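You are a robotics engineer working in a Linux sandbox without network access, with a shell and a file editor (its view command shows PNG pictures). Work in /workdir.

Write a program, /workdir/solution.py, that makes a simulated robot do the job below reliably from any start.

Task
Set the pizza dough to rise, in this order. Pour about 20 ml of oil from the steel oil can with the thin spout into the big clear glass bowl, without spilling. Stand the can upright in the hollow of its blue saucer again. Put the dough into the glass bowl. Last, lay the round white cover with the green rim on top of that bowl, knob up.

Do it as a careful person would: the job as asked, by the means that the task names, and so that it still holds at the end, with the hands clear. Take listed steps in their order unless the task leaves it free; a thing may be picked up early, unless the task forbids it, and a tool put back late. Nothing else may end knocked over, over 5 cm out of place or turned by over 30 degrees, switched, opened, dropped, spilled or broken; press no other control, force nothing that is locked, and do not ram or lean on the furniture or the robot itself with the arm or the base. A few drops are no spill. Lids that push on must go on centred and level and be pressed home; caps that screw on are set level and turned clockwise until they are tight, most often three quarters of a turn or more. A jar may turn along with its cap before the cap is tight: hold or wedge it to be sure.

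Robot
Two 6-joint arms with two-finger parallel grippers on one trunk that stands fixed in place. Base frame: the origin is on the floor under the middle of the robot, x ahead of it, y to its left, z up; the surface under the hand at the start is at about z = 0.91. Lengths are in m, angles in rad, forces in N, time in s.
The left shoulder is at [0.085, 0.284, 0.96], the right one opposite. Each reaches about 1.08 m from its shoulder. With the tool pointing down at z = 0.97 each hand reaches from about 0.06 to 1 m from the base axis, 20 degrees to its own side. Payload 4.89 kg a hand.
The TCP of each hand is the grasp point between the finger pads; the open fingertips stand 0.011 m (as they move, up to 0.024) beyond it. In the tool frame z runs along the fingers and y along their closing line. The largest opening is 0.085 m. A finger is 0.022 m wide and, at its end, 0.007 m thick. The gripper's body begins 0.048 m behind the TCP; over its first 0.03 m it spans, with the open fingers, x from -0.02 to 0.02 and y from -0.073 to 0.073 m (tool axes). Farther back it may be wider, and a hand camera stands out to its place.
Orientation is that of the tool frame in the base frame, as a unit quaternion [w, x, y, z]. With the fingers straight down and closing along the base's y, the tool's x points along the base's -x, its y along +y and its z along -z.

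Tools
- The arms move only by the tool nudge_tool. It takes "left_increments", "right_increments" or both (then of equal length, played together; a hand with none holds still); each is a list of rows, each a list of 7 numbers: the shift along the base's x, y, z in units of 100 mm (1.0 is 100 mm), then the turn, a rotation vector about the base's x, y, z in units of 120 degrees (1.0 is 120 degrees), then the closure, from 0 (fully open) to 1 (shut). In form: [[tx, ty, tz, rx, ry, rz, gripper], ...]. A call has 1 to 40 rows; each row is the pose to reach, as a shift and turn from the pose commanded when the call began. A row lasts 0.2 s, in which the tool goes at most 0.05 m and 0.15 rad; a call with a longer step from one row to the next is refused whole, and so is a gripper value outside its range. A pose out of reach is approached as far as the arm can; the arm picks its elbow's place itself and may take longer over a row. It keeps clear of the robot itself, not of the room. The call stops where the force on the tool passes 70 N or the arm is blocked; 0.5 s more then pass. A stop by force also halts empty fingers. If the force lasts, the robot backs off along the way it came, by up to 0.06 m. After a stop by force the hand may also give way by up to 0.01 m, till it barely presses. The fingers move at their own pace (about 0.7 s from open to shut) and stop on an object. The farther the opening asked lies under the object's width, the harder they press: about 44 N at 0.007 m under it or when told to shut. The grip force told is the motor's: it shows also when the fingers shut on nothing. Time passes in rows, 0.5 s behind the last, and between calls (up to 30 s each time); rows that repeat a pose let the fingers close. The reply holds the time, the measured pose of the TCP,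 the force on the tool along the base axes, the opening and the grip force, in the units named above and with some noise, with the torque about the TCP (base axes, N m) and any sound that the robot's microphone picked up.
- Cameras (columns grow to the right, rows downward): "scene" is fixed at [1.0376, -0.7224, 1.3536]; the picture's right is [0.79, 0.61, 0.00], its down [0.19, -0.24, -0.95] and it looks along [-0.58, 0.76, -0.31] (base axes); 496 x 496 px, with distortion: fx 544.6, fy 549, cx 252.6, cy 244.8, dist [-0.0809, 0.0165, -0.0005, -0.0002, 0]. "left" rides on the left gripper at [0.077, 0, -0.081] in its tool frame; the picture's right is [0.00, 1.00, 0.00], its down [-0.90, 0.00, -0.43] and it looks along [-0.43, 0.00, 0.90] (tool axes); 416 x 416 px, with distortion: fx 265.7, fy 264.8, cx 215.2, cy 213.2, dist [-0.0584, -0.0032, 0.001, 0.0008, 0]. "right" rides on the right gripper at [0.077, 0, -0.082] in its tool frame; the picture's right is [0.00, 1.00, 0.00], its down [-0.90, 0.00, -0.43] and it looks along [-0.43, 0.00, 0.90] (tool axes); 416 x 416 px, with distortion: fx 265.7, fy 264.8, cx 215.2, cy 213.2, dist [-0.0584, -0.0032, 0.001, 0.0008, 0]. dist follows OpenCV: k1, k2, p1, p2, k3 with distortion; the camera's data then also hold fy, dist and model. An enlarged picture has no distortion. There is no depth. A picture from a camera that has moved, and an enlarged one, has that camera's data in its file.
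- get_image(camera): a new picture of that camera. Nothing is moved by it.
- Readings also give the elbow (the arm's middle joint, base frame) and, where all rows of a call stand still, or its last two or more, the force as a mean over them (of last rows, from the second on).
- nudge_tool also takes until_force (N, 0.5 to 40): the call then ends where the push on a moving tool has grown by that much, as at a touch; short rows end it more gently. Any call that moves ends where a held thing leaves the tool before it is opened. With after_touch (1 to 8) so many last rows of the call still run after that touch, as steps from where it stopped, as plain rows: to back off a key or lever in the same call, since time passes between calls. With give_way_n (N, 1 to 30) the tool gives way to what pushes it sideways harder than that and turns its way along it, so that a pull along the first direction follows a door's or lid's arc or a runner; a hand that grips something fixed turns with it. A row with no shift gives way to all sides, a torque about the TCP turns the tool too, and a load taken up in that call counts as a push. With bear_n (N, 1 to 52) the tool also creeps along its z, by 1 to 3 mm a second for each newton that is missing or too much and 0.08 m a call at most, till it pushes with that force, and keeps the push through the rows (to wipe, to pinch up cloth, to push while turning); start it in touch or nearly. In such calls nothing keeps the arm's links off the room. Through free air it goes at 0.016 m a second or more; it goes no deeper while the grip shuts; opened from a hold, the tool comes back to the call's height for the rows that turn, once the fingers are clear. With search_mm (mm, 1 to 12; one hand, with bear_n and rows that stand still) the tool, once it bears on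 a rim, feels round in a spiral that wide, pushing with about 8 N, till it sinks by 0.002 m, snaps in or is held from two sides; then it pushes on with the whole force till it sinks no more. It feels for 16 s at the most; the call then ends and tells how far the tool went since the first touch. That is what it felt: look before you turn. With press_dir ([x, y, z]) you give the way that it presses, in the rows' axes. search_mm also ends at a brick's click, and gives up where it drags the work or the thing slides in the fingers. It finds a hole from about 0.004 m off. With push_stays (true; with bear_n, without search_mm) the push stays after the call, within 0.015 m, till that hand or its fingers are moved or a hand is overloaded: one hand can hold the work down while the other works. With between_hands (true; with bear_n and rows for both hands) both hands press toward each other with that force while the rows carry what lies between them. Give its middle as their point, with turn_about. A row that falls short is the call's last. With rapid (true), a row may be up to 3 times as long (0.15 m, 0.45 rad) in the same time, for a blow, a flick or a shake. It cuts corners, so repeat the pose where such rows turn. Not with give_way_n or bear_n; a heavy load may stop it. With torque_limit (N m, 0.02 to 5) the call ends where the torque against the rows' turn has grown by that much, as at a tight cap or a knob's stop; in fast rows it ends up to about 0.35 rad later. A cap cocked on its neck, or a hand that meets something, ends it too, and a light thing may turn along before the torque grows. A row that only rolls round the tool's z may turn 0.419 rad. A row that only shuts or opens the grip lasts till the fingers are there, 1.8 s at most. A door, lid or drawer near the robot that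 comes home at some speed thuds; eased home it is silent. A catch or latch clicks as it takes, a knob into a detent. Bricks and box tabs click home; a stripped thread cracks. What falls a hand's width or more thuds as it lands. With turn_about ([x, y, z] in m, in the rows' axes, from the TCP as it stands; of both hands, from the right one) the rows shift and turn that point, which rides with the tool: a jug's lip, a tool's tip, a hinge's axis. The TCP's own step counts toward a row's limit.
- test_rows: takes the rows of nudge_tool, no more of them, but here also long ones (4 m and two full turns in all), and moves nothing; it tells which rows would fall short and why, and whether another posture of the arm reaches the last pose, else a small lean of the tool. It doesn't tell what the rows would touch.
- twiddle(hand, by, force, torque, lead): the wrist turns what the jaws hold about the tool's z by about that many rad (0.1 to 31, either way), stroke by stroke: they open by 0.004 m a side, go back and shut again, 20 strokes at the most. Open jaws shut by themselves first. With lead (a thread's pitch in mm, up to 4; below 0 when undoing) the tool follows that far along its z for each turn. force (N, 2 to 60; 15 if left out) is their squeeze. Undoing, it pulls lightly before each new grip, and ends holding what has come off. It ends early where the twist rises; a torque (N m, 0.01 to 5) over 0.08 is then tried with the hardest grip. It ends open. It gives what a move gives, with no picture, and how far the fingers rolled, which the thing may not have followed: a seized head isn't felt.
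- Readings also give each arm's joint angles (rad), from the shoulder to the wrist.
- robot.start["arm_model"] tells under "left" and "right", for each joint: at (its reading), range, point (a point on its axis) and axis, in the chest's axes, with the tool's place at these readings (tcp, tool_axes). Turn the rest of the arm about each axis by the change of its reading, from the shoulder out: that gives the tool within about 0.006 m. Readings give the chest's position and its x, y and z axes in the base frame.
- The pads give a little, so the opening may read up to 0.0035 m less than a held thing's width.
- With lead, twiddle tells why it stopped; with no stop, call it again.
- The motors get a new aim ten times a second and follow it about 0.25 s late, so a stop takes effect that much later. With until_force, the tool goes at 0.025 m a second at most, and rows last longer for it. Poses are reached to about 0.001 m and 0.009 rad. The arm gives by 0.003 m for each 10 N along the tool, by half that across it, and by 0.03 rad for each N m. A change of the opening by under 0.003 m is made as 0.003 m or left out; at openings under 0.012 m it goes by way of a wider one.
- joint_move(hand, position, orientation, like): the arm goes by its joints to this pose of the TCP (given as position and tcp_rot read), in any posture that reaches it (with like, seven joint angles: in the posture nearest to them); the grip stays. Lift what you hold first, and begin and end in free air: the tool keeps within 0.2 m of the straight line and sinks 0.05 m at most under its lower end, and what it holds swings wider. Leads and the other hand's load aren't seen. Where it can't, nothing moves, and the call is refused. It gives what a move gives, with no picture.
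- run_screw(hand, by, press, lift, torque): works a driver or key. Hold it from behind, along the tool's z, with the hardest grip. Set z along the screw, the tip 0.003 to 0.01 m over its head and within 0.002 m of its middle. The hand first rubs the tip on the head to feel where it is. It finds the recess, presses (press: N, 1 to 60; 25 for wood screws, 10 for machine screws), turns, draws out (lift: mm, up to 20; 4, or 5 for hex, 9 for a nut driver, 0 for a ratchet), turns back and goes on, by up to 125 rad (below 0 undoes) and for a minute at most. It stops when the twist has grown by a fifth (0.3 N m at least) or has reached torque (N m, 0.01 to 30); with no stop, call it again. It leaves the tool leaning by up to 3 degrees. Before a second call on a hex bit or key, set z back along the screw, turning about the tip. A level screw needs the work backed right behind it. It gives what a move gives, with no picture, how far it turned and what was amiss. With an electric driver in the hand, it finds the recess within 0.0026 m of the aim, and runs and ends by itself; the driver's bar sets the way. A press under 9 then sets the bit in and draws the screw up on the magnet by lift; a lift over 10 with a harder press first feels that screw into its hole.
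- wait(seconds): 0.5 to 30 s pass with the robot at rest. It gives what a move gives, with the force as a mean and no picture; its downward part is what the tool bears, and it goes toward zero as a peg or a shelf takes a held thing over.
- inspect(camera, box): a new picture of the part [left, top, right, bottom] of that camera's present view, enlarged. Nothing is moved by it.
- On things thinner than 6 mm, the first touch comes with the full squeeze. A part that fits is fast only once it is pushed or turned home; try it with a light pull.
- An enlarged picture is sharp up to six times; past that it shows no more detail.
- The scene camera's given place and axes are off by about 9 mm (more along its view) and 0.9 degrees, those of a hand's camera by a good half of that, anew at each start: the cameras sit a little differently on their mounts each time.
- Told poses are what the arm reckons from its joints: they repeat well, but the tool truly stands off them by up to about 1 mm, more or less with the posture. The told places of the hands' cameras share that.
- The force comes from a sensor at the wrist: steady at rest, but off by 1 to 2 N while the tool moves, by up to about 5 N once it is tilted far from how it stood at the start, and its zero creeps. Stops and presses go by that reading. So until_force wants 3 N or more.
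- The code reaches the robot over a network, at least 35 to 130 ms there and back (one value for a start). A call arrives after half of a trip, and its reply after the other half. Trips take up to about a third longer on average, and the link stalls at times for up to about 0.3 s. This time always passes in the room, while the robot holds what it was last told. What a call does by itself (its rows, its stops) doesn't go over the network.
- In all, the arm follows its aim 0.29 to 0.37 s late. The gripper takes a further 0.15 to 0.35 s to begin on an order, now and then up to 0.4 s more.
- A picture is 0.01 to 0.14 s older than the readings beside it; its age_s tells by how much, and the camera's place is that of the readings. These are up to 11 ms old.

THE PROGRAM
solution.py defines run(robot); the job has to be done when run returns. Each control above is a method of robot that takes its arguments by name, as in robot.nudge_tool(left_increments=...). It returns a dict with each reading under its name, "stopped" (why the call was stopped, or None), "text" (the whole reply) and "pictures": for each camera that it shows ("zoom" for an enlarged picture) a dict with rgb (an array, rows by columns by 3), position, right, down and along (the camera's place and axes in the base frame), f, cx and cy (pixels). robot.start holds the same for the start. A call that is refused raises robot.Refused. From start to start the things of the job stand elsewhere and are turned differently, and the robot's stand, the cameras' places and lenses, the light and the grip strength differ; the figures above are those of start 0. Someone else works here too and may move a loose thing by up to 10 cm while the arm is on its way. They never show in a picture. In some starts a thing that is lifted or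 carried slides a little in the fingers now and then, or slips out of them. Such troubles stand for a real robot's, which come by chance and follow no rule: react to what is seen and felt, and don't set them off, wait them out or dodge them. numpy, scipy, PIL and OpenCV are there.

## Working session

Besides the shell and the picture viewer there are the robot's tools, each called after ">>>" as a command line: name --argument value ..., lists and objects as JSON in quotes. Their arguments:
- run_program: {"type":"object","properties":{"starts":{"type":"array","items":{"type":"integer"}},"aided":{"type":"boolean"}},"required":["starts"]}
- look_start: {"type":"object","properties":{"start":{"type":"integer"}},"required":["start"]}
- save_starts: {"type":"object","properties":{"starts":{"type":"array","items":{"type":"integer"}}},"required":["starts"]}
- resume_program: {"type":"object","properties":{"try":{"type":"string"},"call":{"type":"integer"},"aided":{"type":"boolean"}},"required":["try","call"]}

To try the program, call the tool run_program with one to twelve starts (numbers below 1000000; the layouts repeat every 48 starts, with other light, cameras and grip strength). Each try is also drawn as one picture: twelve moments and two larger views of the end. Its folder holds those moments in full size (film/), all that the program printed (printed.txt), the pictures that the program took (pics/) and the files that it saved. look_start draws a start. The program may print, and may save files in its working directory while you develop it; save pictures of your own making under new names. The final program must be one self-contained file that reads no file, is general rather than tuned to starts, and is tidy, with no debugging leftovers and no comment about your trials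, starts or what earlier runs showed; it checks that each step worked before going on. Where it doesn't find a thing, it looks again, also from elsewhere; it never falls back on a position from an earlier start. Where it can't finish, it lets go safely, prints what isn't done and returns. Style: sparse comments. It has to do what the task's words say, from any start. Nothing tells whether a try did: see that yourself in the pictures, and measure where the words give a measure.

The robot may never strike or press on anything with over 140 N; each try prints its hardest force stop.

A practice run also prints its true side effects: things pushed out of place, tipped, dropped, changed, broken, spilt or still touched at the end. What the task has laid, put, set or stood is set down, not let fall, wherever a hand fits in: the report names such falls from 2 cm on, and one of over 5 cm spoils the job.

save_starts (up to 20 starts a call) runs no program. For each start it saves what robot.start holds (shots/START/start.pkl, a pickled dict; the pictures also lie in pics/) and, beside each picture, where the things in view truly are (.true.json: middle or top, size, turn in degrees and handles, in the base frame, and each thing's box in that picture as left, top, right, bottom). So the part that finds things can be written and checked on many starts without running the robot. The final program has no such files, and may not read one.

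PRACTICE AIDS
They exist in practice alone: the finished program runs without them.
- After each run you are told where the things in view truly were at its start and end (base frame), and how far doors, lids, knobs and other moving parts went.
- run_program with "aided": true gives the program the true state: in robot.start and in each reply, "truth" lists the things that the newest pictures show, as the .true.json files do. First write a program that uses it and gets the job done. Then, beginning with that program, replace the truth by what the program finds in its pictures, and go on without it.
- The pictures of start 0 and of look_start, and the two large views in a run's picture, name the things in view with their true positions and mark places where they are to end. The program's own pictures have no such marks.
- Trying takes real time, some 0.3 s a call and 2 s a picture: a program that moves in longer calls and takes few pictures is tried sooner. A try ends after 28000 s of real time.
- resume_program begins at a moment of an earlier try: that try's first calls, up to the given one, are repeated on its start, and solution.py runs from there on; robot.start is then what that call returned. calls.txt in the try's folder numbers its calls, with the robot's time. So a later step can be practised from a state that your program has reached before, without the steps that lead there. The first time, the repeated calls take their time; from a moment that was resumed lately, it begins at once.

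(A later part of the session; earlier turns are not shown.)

```bash
cd /workdir; ls; ls dev; wc -l dev/p*.py; cat dev/build.sh; cat dev/p1.py
```

```text
dev
dev_bak1
dev_bak2
dev_bak3
pics
runs
shots
solution.py
start0
B.pkl
D.pkl
H.pkl
P.pkl
SA.pkl
a.py
base.py
build.sh
cache.py
caps.py
cases.pkl
dry.py
e1.py
e10.py
e11.py
e12.py
e13.py
e14.py
e15.py
e16.py
e17.py
e2.py
e3.py
e4.py
e5.py
e6.py
e7.py
e8.py
e9.py
ed.py
ev1.py
ev2.py
evh.py
fault.py
g1.py
g2.py
hook.py
lay.json
lay.py
ld.py
m.png
m2.png
mkc.py
mkh.py
mkp.py
mkreplay.py
mont.py
ortho.py
p1.py
p2.py
p3.py
p4.py
pp.py
ppold.py
tab.py
tr.py
v1.py
v2.py
   195 dev/p1.py
   296 dev/p2.py
   164 dev/p3.py
   529 dev/p4.py
  1184 dev/pp.py
  1109 dev/ppold.py
  3477 total
#!/bin/bash
cd /workdir
cat dev/p1.py dev/p2.py dev/p3.py dev/p4.py > dev/pp.py
if [ "$1" = final ]; then grep -v '# DEV$' dev/pp.py > solution.py; else cat dev/pp.py dev/hook.py $2 > solution.py; fi
python3 -c "import ast;ast.parse(open('solution.py').read())"; date
"""Oil the glass bowl, put the can back, put the dough in and lay the cover on."""
import itertools

import cv2
import numpy as np
from scipy.optimize import least_squares
from scipy.spatial.transform import Rotation

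X, Y, Z = np.eye(3)
DEG = np.pi / 180
DOWN = np.diag([-1.0, 1.0, -1.0])
HANDS = ("left", "right")
SIDE = {"left": 1, "right": -1}
ARM_BASE = {hand: np.array([0.06, 0.42 * SIDE[hand], 0.96]) for hand in HANDS}
OPEN = 0.085

TABLE = 0.91
COUNTER = ((0.65, 0.0), (0.5, 0.78))  # middle and half size of the area searched
CLUTTER_Z = TABLE + 0.17  # how high other kitchenware may stand
RIM_Z, BOWL_FLOOR, SAUCER_FLOOR = TABLE + 0.11, TABLE + 0.008, TABLE + 0.004
COVER_R, KNOB_H, COVER_SEAT = 0.14, 0.039, RIM_Z
OIL_ML, ENOUGH_ML, PUDDLE_DEPTH = 20.0, 16.0, 0.0032

# The can's frame: origin under its middle, x toward the spout, z up. Rows are x, z and radius.
BODY = np.array([[0, 58, 30.6], [0, 165, 28.5]]) / 1000
SKIRT = np.array([[0, 18, 46], [0, 46, 38.5]]) / 1000
SPOUT = np.array([[57.5, 38, 7.5], [61.5, 55, 6.8], [63, 75, 6.4], [64.5, 100, 5.5], [65.5, 125, 4.8],
                  [68, 143, 4.5], [72, 153, 4.3], [80, 163, 4]]) / 1000
HANDLE = (np.array([[-33, 160], [-52, 161], [-62, 158], [-69, 148], [-73, 103], [-60, 70],
                    [-52, 61], [-36, 57]]) / 1000,
          np.array([[-33, 148], [-50, 150], [-58, 143], [-60, 103], [-48, 73], [-36, 68]]) / 1000)


def turn(vector):
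    return Rotation.from_rotvec(vector).as_matrix()


def unit(v):
    return v / np.maximum(np.linalg.norm(v, axis=-1, keepdims=True), 1e-9)


def heading(angle):
    return np.array([np.cos(angle), np.sin(angle), 0.0])


def azimuth(v):
    return np.arctan2(v[1], v[0])


def at(point, z):
    return np.array([point[0], point[1], z])


def apart(a, b):
    return float(np.hypot(a[0] - b[0], a[1] - b[1]))


def levelled(axes):
    """The nearest axes whose z points up."""
    hinge = np.cross(axes[:, 2], Z)
    return turn(unit(hinge) * np.arctan2(np.linalg.norm(hinge), axes[2, 2])) @ axes


def circle(radius, z, count=48):
    return np.array([radius * heading(angle) + z * Z for angle in np.arange(count) * 2 * np.pi / count])


def blur(image, sigma):
    return cv2.GaussianBlur(image.astype(np.float32), (0, 0), sigma)


def disc(radius):
    return cv2.getStructuringElement(cv2.MORPH_ELLIPSE, (2 * radius + 1,) * 2)


def sample(image, uv):
    uv = np.clip(uv, -50, 5000).astype(np.float32)
    return cv2.remap(image, uv[..., 0], uv[..., 1], cv2.INTER_LINEAR)


def grid(middle, half, z, step):
    hx, hy = np.round(np.broadcast_to(half, 2) / step).astype(int)
    x, y = np.mgrid[-hx:hx + 1, -hy:hy + 1] * step
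    return np.stack([x + middle[0], y + middle[1], np.full_like(x, z)], -1)


# ---------------------------------------------------------------- cameras

class View:
    """A picture, its camera's corrected pose and the part that none of the convex screens hides."""

    def __init__(self, camera, picture, mount=np.zeros(6), screens=()):
        self.camera, self.screens = camera, screens
        self.rgb = np.asarray(picture["rgb"], np.float32)
        self.focal = np.array([picture["f"], picture.get("fy", picture["f"])])
        self.middle = np.array([picture["cx"], picture["cy"]])
        self.dist = np.asarray(picture.get("dist", np.zeros(5)), float)
        self.told_eye = np.asarray(picture["position"], float)
        self.told_axes = np.stack([picture[k] for k in ("right", "down", "along")], 1)
        self.correct(mount)

    def pose(self, mount):
        return self.told_eye + self.told_axes @ mount[:3], self.told_axes @ turn(mount[3:])

    def correct(self, mount):
        self.eye, self.axes = self.pose(mount)
        free = np.ones(self.rgb.shape[:2], np.uint8)
        for corners in self.screens:
            cv2.fillConvexPoly(free, cv2.convexHull(self.project(corners).astype(np.int32)), 0)
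        free[:2] = free[-2:] = free[:, :2] = free[:, -2:] = 0
        self.free = free.astype(np.float32)

    def project(self, points):
        p = (points - self.eye) @ self.axes
        depth = np.maximum(p[..., 2], 1e-3)
        x, y = p[..., 0] / depth, p[..., 1] / depth
        k1, k2, p1, p2, k3 = self.dist
        r2 = np.minimum(x * x + y * y, 2.0)
        gain = 1 + r2 * (k1 + r2 * (k2 + r2 * k3)) + 2 * np.clip(p1 * y + p2 * x, -0.1, 0.1)
        return np.stack([x * gain + p2 * r2, y * gain + p1 * r2], -1) * self.focal + self.middle

    def flat(self, points):
        """The colours seen at these points, and which of the points are in sight."""
        uv = self.project(points)
        i, j = np.array(uv.shape[:2]) // 2
        spacing = np.linalg.norm(uv[i + 1, j + 1] - uv[i, j]) / 1.41
        return sample(blur(self.rgb, np.clip(spacing / 2.5, 0.4, 1.5)), uv), sample(self.free, uv) > 0.99

    def pixel(self, point):
        """The size of a pixel at this point."""
        return max((point - self.eye) @ self.axes[:, 2], 0.02) / self.focal[0]


def finger_boxes(position, axes, opening):
    boxes = []
    for side in (-1, 1):
        inner = opening / 2 - 0.004
        tip = 0.017 + 0.013 * (1 - opening / 0.085) ** 0.5 if opening < 0.085 else 0.017
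        pad = itertools.product((-0.016, 0.016), (inner, inner + 0.018), (tip, -0.03))
        link = itertools.product((-0.022, 0.022), (inner - 0.004, 0.077), (-0.025, -0.05))
        boxes.append(np.array([*pad, *link]) * [1, side, 1])
    boxes.append(np.array([*itertools.product((-0.021, 0.021), (-0.07, 0.07), (-0.056, -0.07))]))
    return [position + box @ axes.T for box in boxes]


def texture_matches(views, reach):
    """Pairs of rays, in their cameras' axes, that meet the same speck of the counter."""
    points = grid(COUNTER[0], (0.42, 0.74), TABLE, 0.002)
    half, flats, matches = 12, [], []
    for view in views:
        rgb, seen = view.flat(points)
        grey = np.log(rgb.sum(-1) + 30)
        seen &= unit(view.eye - points)[..., 2] > 0.62
        flats.append((np.clip(blur(grey, 0.8) - blur(grey, 4), -0.15, 0.15),
                      cv2.erode(seen.astype(np.uint8), np.ones((2 * half + 5,) * 2, np.uint8))))
    wide = half + reach
    for a, b in itertools.combinations(range(len(views)), 2):
        (one, seen_a), (two, seen_b) = flats[a], flats[b]
        pairs = []
        for i, j in np.argwhere((seen_a & seen_b)[wide:-wide:14, wide:-wide:14]) * 14 + wide:
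            patch = one[i - half:i + half + 1, j - half:j + half + 1]
            score = cv2.matchTemplate(two[i - wide:i + wide + 1, j - wide:j + wide + 1], patch,
                                      cv2.TM_CCOEFF_NORMED)
            u, v = np.unravel_index(score.argmax(), score.shape)
            if score[u, v] > 0.6 and 0 < u < 2 * reach and 0 < v < 2 * reach:
                shift = [k - reach + (s[2] - s[0]) / (4 * s[1] - 2 * s[0] - 2 * s[2] + 1e-9)
                         for k, s in ((u, score[u - 1:u + 2, v]), (v, score[u, v - 1:v + 2]))]
                pairs.append((points[i, j], points[i, j] + 0.002 * at(shift, 0)))
        if len(pairs) > 5:
            matches.append([(views[k], (p - views[k].eye) @ views[k].axes)
                            for k, p in zip((a, b), np.array(pairs).swapaxes(0, 1))])
    return matches


def calibrate(views):
    """How each hand camera truly sits: the mounts that make all views of the counter agree."""
    def on_table(view, rays, mounts):
        eye, axes = view.pose(mounts.reshape(2, 6)[HANDS.index(view.camera)])
        rays = rays @ axes.T
        return (eye + rays * (TABLE - eye[2]) / rays[:, 2:])[:, :2]

    def misfit(mounts, matches):
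        gaps = [(on_table(*a, mounts) - on_table(*b, mounts)).ravel() for a, b in matches]
        return np.concatenate(gaps + [mounts * np.tile([0.1] * 3 + [0.05] * 3, 2)])

    mounts = np.zeros(12)
    for reach, scales in ((17, (0.01, 0.003, 0.001)), (3, (0.0005,))):
        matches = texture_matches(views, reach)
        for scale in scales:
            mounts = least_squares(misfit, mounts, loss="cauchy", f_scale=scale, x_scale=0.005,
                                   args=(matches,)).x
        for view in views:
            view.correct(mounts.reshape(2, 6)[HANDS.index(view.camera)])
    agreeing = np.sum(np.abs(misfit(mounts, matches)) < 0.001) // 2
    return dict(zip(HANDS, mounts.reshape(2, 6))), agreeing
```

```bash
cd /workdir; cat dev/p2.py
```

```text
# ---------------------------------------------------------------- finding things

def edge_field(rgb, sigma=1.0):
    """Edges as complex numbers: twice their normal's angle, and a strength under 1."""
    smooth = blur(np.sqrt(rgb + 4), sigma)
    g0, g1 = np.gradient(smooth, axis=(0, 1))
    field = ((g0 + 1j * g1) ** 2).sum(-1)
    size = np.abs(field)
    return field / (size + blur(np.sqrt(size), 8 * sigma) ** 2 + 0.002)


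def greenness(rgb):
    r, g, b = np.moveaxis(np.log(rgb + 8), -1, 0)
    return np.clip((g - r + 0.35 * (g - b) - 0.02) / 0.2, 0, 1) * np.clip((g - r + 0.22) / 0.12, 0, 1)


def darkness(rgb, step):
    red = np.log(rgb[..., 0] + 8)
    return np.clip((cv2.medianBlur((red * 40).astype(np.uint8), 2 * int(0.1 / step) + 1) / 40 - red) / 0.9, 0, 1)


def ring(step, *bands):
    """A kernel of rings, each given as radius, width and weight."""
    n = int((max(band[0] for band in bands) + 0.006) / step)
    x, y = np.mgrid[-n:n + 1, -n:n + 1] * step
    profiles = [(np.exp(-0.5 * ((np.hypot(x, y) - r) / width) ** 2), weight) for r, width, weight in bands]
    return sum(weight * p / p.sum() for p, weight in profiles), np.exp(2j * np.arctan2(y, x))


def correlate(image, kernel):
    return cv2.filter2D(image.astype(np.float32), -1, kernel.astype(np.float32),
                        borderType=cv2.BORDER_CONSTANT)


def edge_ring(rgb, seen, radius, step):
    kernel, radial = ring(step, (radius, 0.002, 1))
    field = edge_field(rgb, 0.7) * seen
    return correlate(field.real, kernel * radial.real) + correlate(field.imag, kernel * radial.imag)


def dark_ring(rgb, seen, radius, step):
    return correlate(darkness(rgb, step) * seen, ring(step, (radius, 0.002, 1), (radius + 0.007, 0.002, -1))[0])


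def green_ring(rgb, seen, radius, step):
    return correlate(greenness(rgb) * seen, ring(step, (radius, 0.0025, 1), (radius - 0.015, 0.0025, -1))[0])


def green_spot(rgb, seen, radius, step):
    return correlate(greenness(rgb) * seen, ring(step, (radius, 0.002, 1), (radius + 0.008, 0.002, -1))[0])


# Round things as level rings: height over the thing's foot, radius and look.
BOWL = ((0.108, 0.1235, edge_ring), (0.088, 0.1188, edge_ring))
SAUCER = ((0.019, 0.056, dark_ring),)
COVER = ((0.005, 0.135, green_ring), (0.035, 0.013, green_spot))


def find_round(views, rings, near=None, reach=0.14, z=TABLE):
    """The foot of the round thing that the views bear out best, and its score."""
    step = 0.002 if near is None or reach > 0.01 else 0.001
    points = grid(*COUNTER, z, step) if near is None else grid(near, reach + 0.16, z, step)
    total = weight = 0
    for view, (height, radius, evidence) in itertools.product(views, rings):
        rgb, seen = view.flat(points + height * Z)
        seen &= unit(view.eye - points - height * Z)[..., 2] > 0.4
        if seen.any():
            rgb[~cv2.dilate(seen.astype(np.uint8), disc(1)).astype(bool)] = np.median(rgb[seen], 0)
            seen = cv2.erode(seen.astype(np.uint8), disc(2))
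            total = total + evidence(rgb, seen, radius, step)
            weight = weight + correlate(seen, ring(step, (radius, 0.002, 1))[0])
    score = np.zeros(points.shape[:2]) + total / (weight + 0.15 * min(len(views), 6) * len(rings))
    if near is not None:
        score[np.linalg.norm(points - at(near, z), axis=-1) > reach] = -1
    i, j = np.unravel_index(score.argmax(), score.shape)
    if step > 0.001:
        return find_round(views, rings, points[i, j], 0.006, z)
    return points[i, j], float(score[i, j])


def find_dough(views, near=None, avoid=(), z=TABLE + 0.025):
    """The dough's middle and the heading of its length; None if it isn't seen."""
    step = 0.002
    points = grid(*COUNTER, z, step) if near is None else grid(near, 0.26, z, step)
    votes, looks = np.zeros((2, *points.shape[:2]))
    for view in views:
        rgb, seen = view.flat(points)
        seen &= unit(view.eye - points)[..., 2] > 0.5
        if seen.sum() < 500:
            continue
        r, g, b = np.moveaxis(np.log(blur(rgb, 1) + 8), -1, 0)
        low, high = np.percentile((b - r)[seen], (20, 95))
        pale = b - r > low + np.clip(0.6 * (high - low), 0.22, 0.32)
        lit = r + g + b > np.percentile((r + g + b)[seen], 30) - 0.7
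        votes += pale & lit & seen & (rgb[..., 2] < 235) & (greenness(rgb) < 0.9)
        looks += seen
    pale = votes > 0.55 * looks
    counter = np.pad(((looks > 0) & ~pale)[2:-2, 2:-2], 2)
    for middle, radius in avoid:
        pale &= np.linalg.norm(points - at(middle, z), axis=-1) > radius
    count, labels = cv2.connectedComponents(
        cv2.morphologyEx(cv2.medianBlur(pale.astype(np.uint8), 5), cv2.MORPH_OPEN, disc(13)))
    blobs = [labels == k for k in range(1, count) if 0.007 < np.sum(labels == k) * step ** 2 < 0.03]

    def doubt(blob):
        if near is not None:
            return apart(points[blob].mean(0), near)
        around = cv2.dilate(blob.astype(np.uint8), disc(8)) > cv2.erode(blob.astype(np.uint8), disc(4), borderValue=0)
        return abs(blob.sum() * step ** 2 / 0.018 - 1) - 2 * counter[around].mean()

    if not blobs:
        return None
    inside = points[min(blobs, key=doubt)]
    return inside.mean(0), azimuth(np.linalg.eigh(np.cov(inside[:, :2].T))[1][:, 1])


def resample(line, count):
    run = np.r_[0, np.cumsum(np.linalg.norm(np.diff(line[:, :2], axis=0), axis=1))]
    return np.stack([np.interp(np.linspace(0, run[-1], count), run, column) for column in line.T], 1)


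def can_outline(eye):
    """Points and tangents of the can's edges as seen from eye, all in the can's frame."""
    curves = []

    def tube(line):
        middle = line[:, :1] * X + line[:, 1:2] * Z
        across = np.cross(unit(np.gradient(middle, axis=0)), eye - middle)
        gap = np.maximum((across ** 2).sum(1, keepdims=True) - line[:, 2:] ** 2, 1e-4)
        curves.extend(middle + side * line[:, 2:] * across / np.sqrt(gap) for side in (-1, 1))

    def arc(middle, u, v, radius, span, count):
        angle = np.linspace(-span, span, count)[:, None]
        curves.append(middle + radius * (np.cos(angle) * u + np.sin(angle) * v))

    for line, count in ((SPOUT, 20), (BODY, 14), (SKIRT, 6)):
        tube(resample(line, count))
    for line in HANDLE:
        curves.append(resample(line, 24) @ [X, Z])
    front = unit(at(eye, 0))
    side = np.cross(Z, front)
    arc(0.169 * Z, front, side, 0.030, 1.7, 18)
    arc(0.0505 * Z, front, side, 0.0385, 1.5, 22)
    arc(0.012 * Z, front, side, 0.0525, 1.5, 22)
    arc(0.173 * Z, unit(np.cross(eye - 0.173 * Z, side)), side, 0.027, 1.3, 14)
    points = np.concatenate(curves)
    tangents = unit(np.concatenate([np.gradient(curve, axis=0) for curve in curves]))
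    sight = points + unit(eye - points) * np.linspace(0.01, 0.2, 20)[:, None, None]
    hidden = (np.hypot(sight[..., 0], sight[..., 1]) < 0.027) & (sight[..., 2] < 0.195)
    return points, tangents, ~hidden.any(0)


class Fit:
    """Searches for the pose of a thing that scores best in some views."""

    def __init__(self, views):
        self.views = views
        self.sharp = self.fields = [self.evidence(view) for view in views]

    def soften(self, foot, width):
        self.fields = []
        for view, field in zip(self.views, self.sharp):
            pixel = view.pixel(foot + self.middle)
            self.fields.append(blur(field, max(0.6, width / pixel)) - self.surround * blur(field, 0.006 / pixel))

    def best(self, poses, shifts):
        scores = np.array([self.score(foot + shifts, axes) for foot, axes in poses])
        i, j = np.unravel_index(scores.argmax(), scores.shape)
        return poses[i][0] + shifts[j], poses[i][1], float(scores[i, j])

    def refined(self, foot, axes):
        cube = np.array([*itertools.product((0, -1, 1, -2, 2), repeat=3)])
        for width, step, swing in ((0.0015, 0.002, 2), (0.001, 0.001, 1.2), (0.0006, 0.0006, 0.6)):
            self.soften(foot, width)
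            for axis in 2 * self.swings:
                turned = [axes @ turn(k * swing * DEG * axis) for k in (0, -1, 1, -2, 2)]
                poses = [(foot + (axes - pose) @ self.middle, pose) for pose in turned]
                foot, axes, score = self.best(poses, cube * step)
        return foot, axes, score

    def loose(self, foot, axes, pivot, reach=24):
        """The foot, axes and score of the thing, which may have slid down and swung about pivot."""
        self.soften(foot, 0.002)
        angles = np.arange(-reach, reach + 1, 4) * DEG
        turned = [axes @ turn(a * self.swings[0]) @ turn(b * self.swings[1]) for a in angles for b in angles]
        slides = np.array([*itertools.product([0], range(-9, 10, 3), range(-36, 7, 3))]) / 1000 @ axes.T
        moved = self.best([(pivot + pose @ axes.T @ (foot - pivot), pose) for pose in turned], slides)
        return max(self.refined(foot, axes), self.refined(*moved[:2]), key=lambda found: found[2])


class CanFit(Fit):
    """Scores by how well the can's outline lies on the pictures' edges."""
    middle, swings, surround, least, hangs_safely = 0.1 * Z, (X, Z, Y), 0.7, 0.17, 0.17
    hull = np.r_[circle(0.054, 0), circle(0.036, 0.21)]

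    def evidence(self, view):
        edges = edge_field(view.rgb) * view.free
        return np.stack([edges.real, edges.imag], -1)

    def score(self, feet, axes):
        total = 0
        for view, field in zip(self.views, self.fields):
            points, tangents, seen = can_outline((view.eye - feet.mean(0)) @ axes)
            points, tangents = points[seen] @ axes.T + feet[:, None], tangents[seen] @ axes.T
            uv = view.project(points)
            along = unit(view.project(points + 0.001 * tangents) - uv)
            normal = (along[..., 0] - 1j * along[..., 1]) ** 2
            found, in_sight = sample(field, uv), sample(view.free, uv).sum(1)
            total = total + (found[..., 0] * normal.real + found[..., 1] * normal.imag).sum(1) / (in_sight + 20)
        return total / len(self.views)

    def standing(self, foot, yaw=0.0, yaw_reach=np.pi, far=False):
        """The foot, axes and score of the upright can near this foot, or up to 0.12 m from it."""
        axes = turn(yaw * Z)
        stages = (0.003, 0.12, 0.005, 15), (0.0015, 0.012, 0.002, 4), (0.0006, 0.0024, 0.0006, 1)
        for width, reach, step, swing in stages[0 if far else 1:]:
            self.soften(foot, width)
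            span = yaw_reach if swing > 1 else 5 * DEG
            poses = [(foot, turn(change * Z) @ axes) for change in np.arange(-span, span + 1e-6, swing * DEG)]
            foot, axes, score = self.best(poses, grid((0, 0), reach, 0, step).reshape(-1, 3))
        return foot, axes, score

    def leaning(self, foot, yaw):
        """The same for a can that rests aslant on the saucer's side."""
        self.soften(foot, 0.002)
        leans = grid((0, 0), 12 * DEG, 0, 4 * DEG).reshape(-1, 3)
        poses = [(foot + 0.03 * np.linalg.norm(lean) * Z, turn(lean) @ turn((yaw + change * DEG) * Z))
                 for lean in leans for change in (-12, 0, 12)]
        return self.refined(*self.best(poses, grid((0, 0), 0.03, 0, 0.003).reshape(-1, 3))[:2])


class CoverFit(Fit):
    """Scores by the green on the cover's rim and knob, less the green right beside them."""
    middle, swings, surround, least, hangs_safely = 0.02 * Z, (X, Y), 0, 0.25, 0.05
    hull = np.r_[circle(COVER_R + 0.004, -0.006), circle(COVER_R + 0.004, 0.016)]
    rings = ((0.1325, 0.005, 0.4), (0.1375, 0.005, 0.4), (0.123, 0.008, -0.2), (0.148, 0.005, -0.2),
             (0.018, 0.038, 0.15), (0.018, 0.027, 0.15), (0.024, 0.032, -0.15))
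    points = np.concatenate([circle(radius, height) for radius, height, _ in rings])
    weights = np.repeat([weight for _, _, weight in rings], 48) / 48

    def evidence(self, view):
        return greenness(view.rgb) * (view.rgb[..., 1] > 45)

    def score(self, feet, axes):
        points = self.points @ axes.T + feet[:, None]
        return np.mean([sample(field, view.project(points)) @ self.weights
                        for view, field in zip(self.views, self.fields)], 0)


def find_cover(views):
    """The cover's foot and axes, be it level on the counter or the bowl, or aslant; None if it isn't seen."""
    def best(rings, heights):
        return max((find_round(views, rings, z=z) for z in heights), key=lambda found: found[1])

    foot, score = best(COVER, (TABLE, COVER_SEAT))
    if score > 0.42:
        return foot, np.eye(3)
    foot = best(COVER[1:], TABLE + np.arange(0, 0.13, 0.015))[0] + 0.015 * Z
    views = [view for view in views
             if unit(view.eye - foot)[2] > 0.55 and view.flat(grid(foot, 0.1, foot[2], 0.02))[1].mean() > 0.5]
    if not views:
        return None
    foot, axes, score = CoverFit(views).loose(foot, np.eye(3), foot + 0.035 * Z, reach=52)
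    return (foot, axes) if score > 0.4 else None


def find_things(views):
    (bowl, bowl_score), (saucer, saucer_score) = find_round(views, BOWL), find_round(views, SAUCER)
    cover = find_cover(views)
    found = {"bowl": bowl if bowl_score > 0.17 else None, "saucer": saucer if saucer_score > 0.15 else None,
             "cover": cover, "dough": find_dough(views, avoid=[(cover[0], COVER_R + 0.01)] if cover else [])}
    return {name: thing for name, thing in found.items() if thing is not None}


def yellowed_area(old, new, floor):
    """How many cells of the floor have lost more blue light than shade or white glare would explain."""
    (r0, g0, b0), (r, g, b) = np.moveaxis(old, -1, 0), np.moveaxis(new, -1, 0)
    shade = np.clip((r - g + 5) / np.maximum(r0 - g0 + 5, 5), 0.3, 2)
    loss = blur(np.log((np.maximum(g - shade * (g0 - b0), 0) + 4) / (b + 4)), 0.8)
    loss -= np.median(loss[~floor])
    clear = cv2.erode((np.maximum(b0, b) < 150).astype(np.uint8), disc(1))
    loss = np.where(clear, loss, blur(loss * clear, 4) / (blur(clear, 4) + 1e-6)) * floor
    if np.sum(loss > 0.16) < 30:
        return 0.0
    wet = (loss > max(0.16, 0.47 * np.median(loss[loss > 0.16]))).astype(np.uint8)
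    return float(cv2.morphologyEx(cv2.morphologyEx(wet, cv2.MORPH_OPEN, disc(3)), cv2.MORPH_CLOSE, disc(4)).sum())


def puddle_gain(before, now, bowl):
    """Millilitres added to the bowl's floor, where oil spreads to an even depth."""
    points = grid(bowl, 0.075, BOWL_FLOOR, 0.001)
    floor = np.linalg.norm(points - at(bowl, BOWL_FLOOR), axis=-1) < 0.066
    old, new = (blur(view.flat(points)[0], 0.8) for view in (before, now))
    return (yellowed_area(old, new, floor) - yellowed_area(new, old, floor)) * PUDDLE_DEPTH
```

```bash
cd /workdir; cat dev/p3.py
```

```text
# ---------------------------------------------------------------- arms

class Failed(Exception):
    """A step didn't work."""


def posture(hand, position, axes):
    """The shoulder's outward swing, the arm's stretch and the wrist's roll that a pose takes."""
    side, wrist = SIDE[hand], position - 0.242 * axes[:, 2] - ARM_BASE[hand]
    swing = azimuth(wrist) + side * np.arcsin(0.127 / max(np.hypot(*wrist[:2]), 0.127))
    normal = heading(swing + np.pi / 2)
    link = unit(np.cross(axes[:, 2], normal))
    stretch = np.linalg.norm(wrist - normal * (wrist @ normal) - 0.1 * link)
    return side * swing, stretch, np.arctan2(link @ axes[:, 1], -link @ axes[:, 0])


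def strain(hand, position, axes):
    """Above 0 where a pose is out of easy reach, or swings the shoulder out against the counter."""
    swing, stretch, roll = posture(hand, position, axes)
    return max(0.0, swing - 0.27, 5 * (stretch - 0.78), 40 * (stretch - 0.8), 5 * (0.2 - stretch), abs(roll) - 2.85)


def links(hand, position, axes):
    """Points along the upper arm, the forearm and the wrist."""
    swing, stretch, _ = posture(hand, position, axes)
    base, normal = ARM_BASE[hand], heading(SIDE[hand] * swing + np.pi / 2)
    out, wrist = 0.13 * SIDE[hand] * normal, position - 0.242 * axes[:, 2]
    link = unit(np.cross(axes[:, 2], normal))
    span = wrist - 0.1 * link + out - base
    elbow = base + 0.52 * span + np.cross(unit(span), normal) * np.sqrt(max(0.817 ** 2 - stretch ** 2, 0)) / 2
    joints = base + out, elbow + out, elbow, base + span, wrist - 0.12 * link, wrist, position - 0.1 * axes[:, 2]
    return np.concatenate([np.linspace(a, b, 16) for a, b in zip(joints, joints[1:])])


def crowding(hand, position, axes, obstacles):
    """Above 0 where the arm nears an obstacle (top, radius), or passes low over the rest of the counter."""
    points = links(hand, position, axes)
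    passing = (points[:, 0] > 0.34) & (np.linalg.norm((points - position)[:, :2], axis=1) > 0.26)
    gaps = [points[passing, 2] - CLUTTER_Z]
    for top, radius in obstacles:
        outside = np.linalg.norm((points - top)[:, :2], axis=1) - radius
        gaps.append(np.hypot(outside.clip(0), (points[:, 2] - top[2]).clip(0)))
    return 100 * max(0.0, 0.11 - np.concatenate(gaps).min()) ** 2


def glide(hand, start, end, step, swing):
    """Rows from one pose to the next, the way round that spares the wrist's stop."""
    vector = Rotation.from_matrix(end[1] @ start[1].T).as_rotvec()

    def poses(twist, shares):
        return [(start[0] + (end[0] - start[0]) * t, turn(vector * t) @ start[1] @ turn(twist * t * Z))
                for t in shares]
    rolls = [posture(hand, *pose)[2] for pose in poses(0, np.linspace(0, 1, 5))]
    twist = rolls[-1] - np.unwrap(rolls)[-1]
    angle = np.linalg.norm(vector + twist * start[1][:, 2])
    count = int(max(np.linalg.norm(end[0] - start[0]) / step, angle / swing)) + 1
    return poses(twist, np.arange(1, count + 1) / count)


class Arms:
    """One hand works while the other watches. Moves them, grips, and takes corrected pictures."""

    def __init__(self, robot):
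        self.robot, self.state = robot, robot.start
        self.aim = {hand: self.measured(hand) for hand in HANDS}
        self.opening_asked = dict.fromkeys(HANDS, OPEN)
        self.hand, self.other = HANDS
        self.mounts = {hand: np.zeros(6) for hand in HANDS}
        self.cameras = {hand: View(hand, robot.start["pictures"][hand]) for hand in HANDS}  # in the tools' frames
        for hand, camera in self.cameras.items():
            position, axes = self.aim[hand]
            camera.eye, camera.axes = (camera.eye - position) @ axes, axes.T @ camera.axes

    def use(self, hand):
        self.hand, self.other = HANDS[::SIDE[hand]]

    @property
    def pose(self):
        return self.aim[self.hand]

    def measured(self, hand):
        w, x, y, z = self.state[hand + "_tcp_rot"]
        return np.array(self.state[hand + "_position"]), Rotation.from_quat([x, y, z, w]).as_matrix()

    def opening(self, hand):
        return self.state[hand + "_grip_width"]

    def lift_force(self):
        return self.state.get(self.hand + "_mean force", self.state[self.hand + "_ft_force"])[2]

    def view(self, hand, picture, screens=()):
        fingers = finger_boxes(*self.measured(hand), self.opening(hand))
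        return View(hand, picture, self.mounts[hand], [*fingers, *screens])

    def look(self, hand, screens=()):
        return self.view(hand, self.robot.get_image(camera=hand)["pictures"][hand], screens)

    def zoom(self, hand, point, radius, screens=()):
        """An enlarged picture of the space round point."""
        camera, (position, axes) = self.cameras[hand], self.measured(hand)
        point, size = (point - position) @ axes, camera.rgb.shape[0]
        half = np.clip(radius / camera.pixel(point), size / 12, size / 2)
        u, v = np.clip(camera.project(point), half, size - half)
        box = [int(u - half), int(v - half), int(u + half), int(v + half)]
        return self.view(hand, self.robot.inspect(camera=hand, box=box)["pictures"]["zoom"], screens)

    def row(self, hand, position, axes):
        start, start_axes = self.aim[hand]
        vector = Rotation.from_matrix(axes @ start_axes.T).as_rotvec()
        return np.r_[(position - start) * 10, vector / (120 * DEG), 1 - self.opening_asked[hand] / OPEN].tolist()

    def move(self, path, other=None, step=0.04, swing=0.14, rest=1, touch=None, exact=True):
        """The working hand follows the path, the other goes to its pose. Tells whether touch ended it."""
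        paths = {self.hand: path, self.other: [other]} if other else {self.hand: path}
        poses = {hand: [pose for start, end in zip([self.aim[hand], *path], path)
                        for pose in glide(hand, start, end, step, swing)] for hand, path in paths.items()}
        count = max(map(len, poses.values())) + rest
        for first in range(0, count, 40):
            parts = {hand: (path + count * path[-1:])[first:min(first + 40, count)] for hand, path in poses.items()}
            order = {hand + "_increments": [self.row(hand, *pose) for pose in part] for hand, part in parts.items()}
            self.state = self.robot.nudge_tool(**order, **({"until_force": touch} if touch else {}))
            stopped = self.state["stopped"]
            short = [hand for hand, part in parts.items() if stopped or self.off_aim(hand, *part[-1])]
            for hand, part in parts.items():
                self.aim[hand] = self.measured(hand) if hand in short else part[-1]
            if stopped and touch and "as was asked" in stopped:
                return True
            if stopped or (exact and self.hand in short):
                raise Failed(stopped or f"the {self.hand} hand fell short of its aim")
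        return False

    def off_aim(self, hand, position, axes):
        reached, reached_axes = self.measured(hand)
        give = 0.012 + 0.0005 * np.linalg.norm(self.state[hand + "_ft_force"])
        return (np.linalg.norm(reached - position) > give
                or Rotation.from_matrix(axes @ reached_axes.T).magnitude() > 0.1)

    def shift(self, vector, **how):
        return self.move([(self.pose[0] + vector, self.pose[1])], **how)

    def grip(self, opening):
        self.opening_asked[self.hand] = opening
        self.move([self.pose])
        return self.opening(self.hand)

    def viewpoint(self, hand, target, bearing, offset, height):
        """A pose within easy reach that shows the target, from as near that bearing as may be."""
        camera = self.cameras[hand]
        poses = []
        for change in sorted(np.arange(-75, 76, 15) * DEG, key=abs):
            for distance in (offset, offset + 0.08):
                out = heading(bearing + change)
                tilt = np.arctan2(distance, height) + 8 * DEG  # keeps the target clear of the fingers
                along, down = -np.sin(tilt) * out - np.cos(tilt) * Z, -np.cos(tilt) * out + np.sin(tilt) * Z
                axes = np.stack([np.cross(down, along), down, along], 1) @ camera.axes.T
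                axes = Rotation.from_matrix(axes).as_matrix()
                poses.append((target + distance * out + height * Z - axes @ camera.eye, axes))
        return min(poses, key=lambda pose: strain(hand, *pose))

    def watching(self, target, bearing, offset, height):
        """The other hand's viewpoint; the bearing is in degrees from straight ahead toward its side."""
        return self.viewpoint(self.other, target, SIDE[self.other] * bearing * DEG, offset, height)
```

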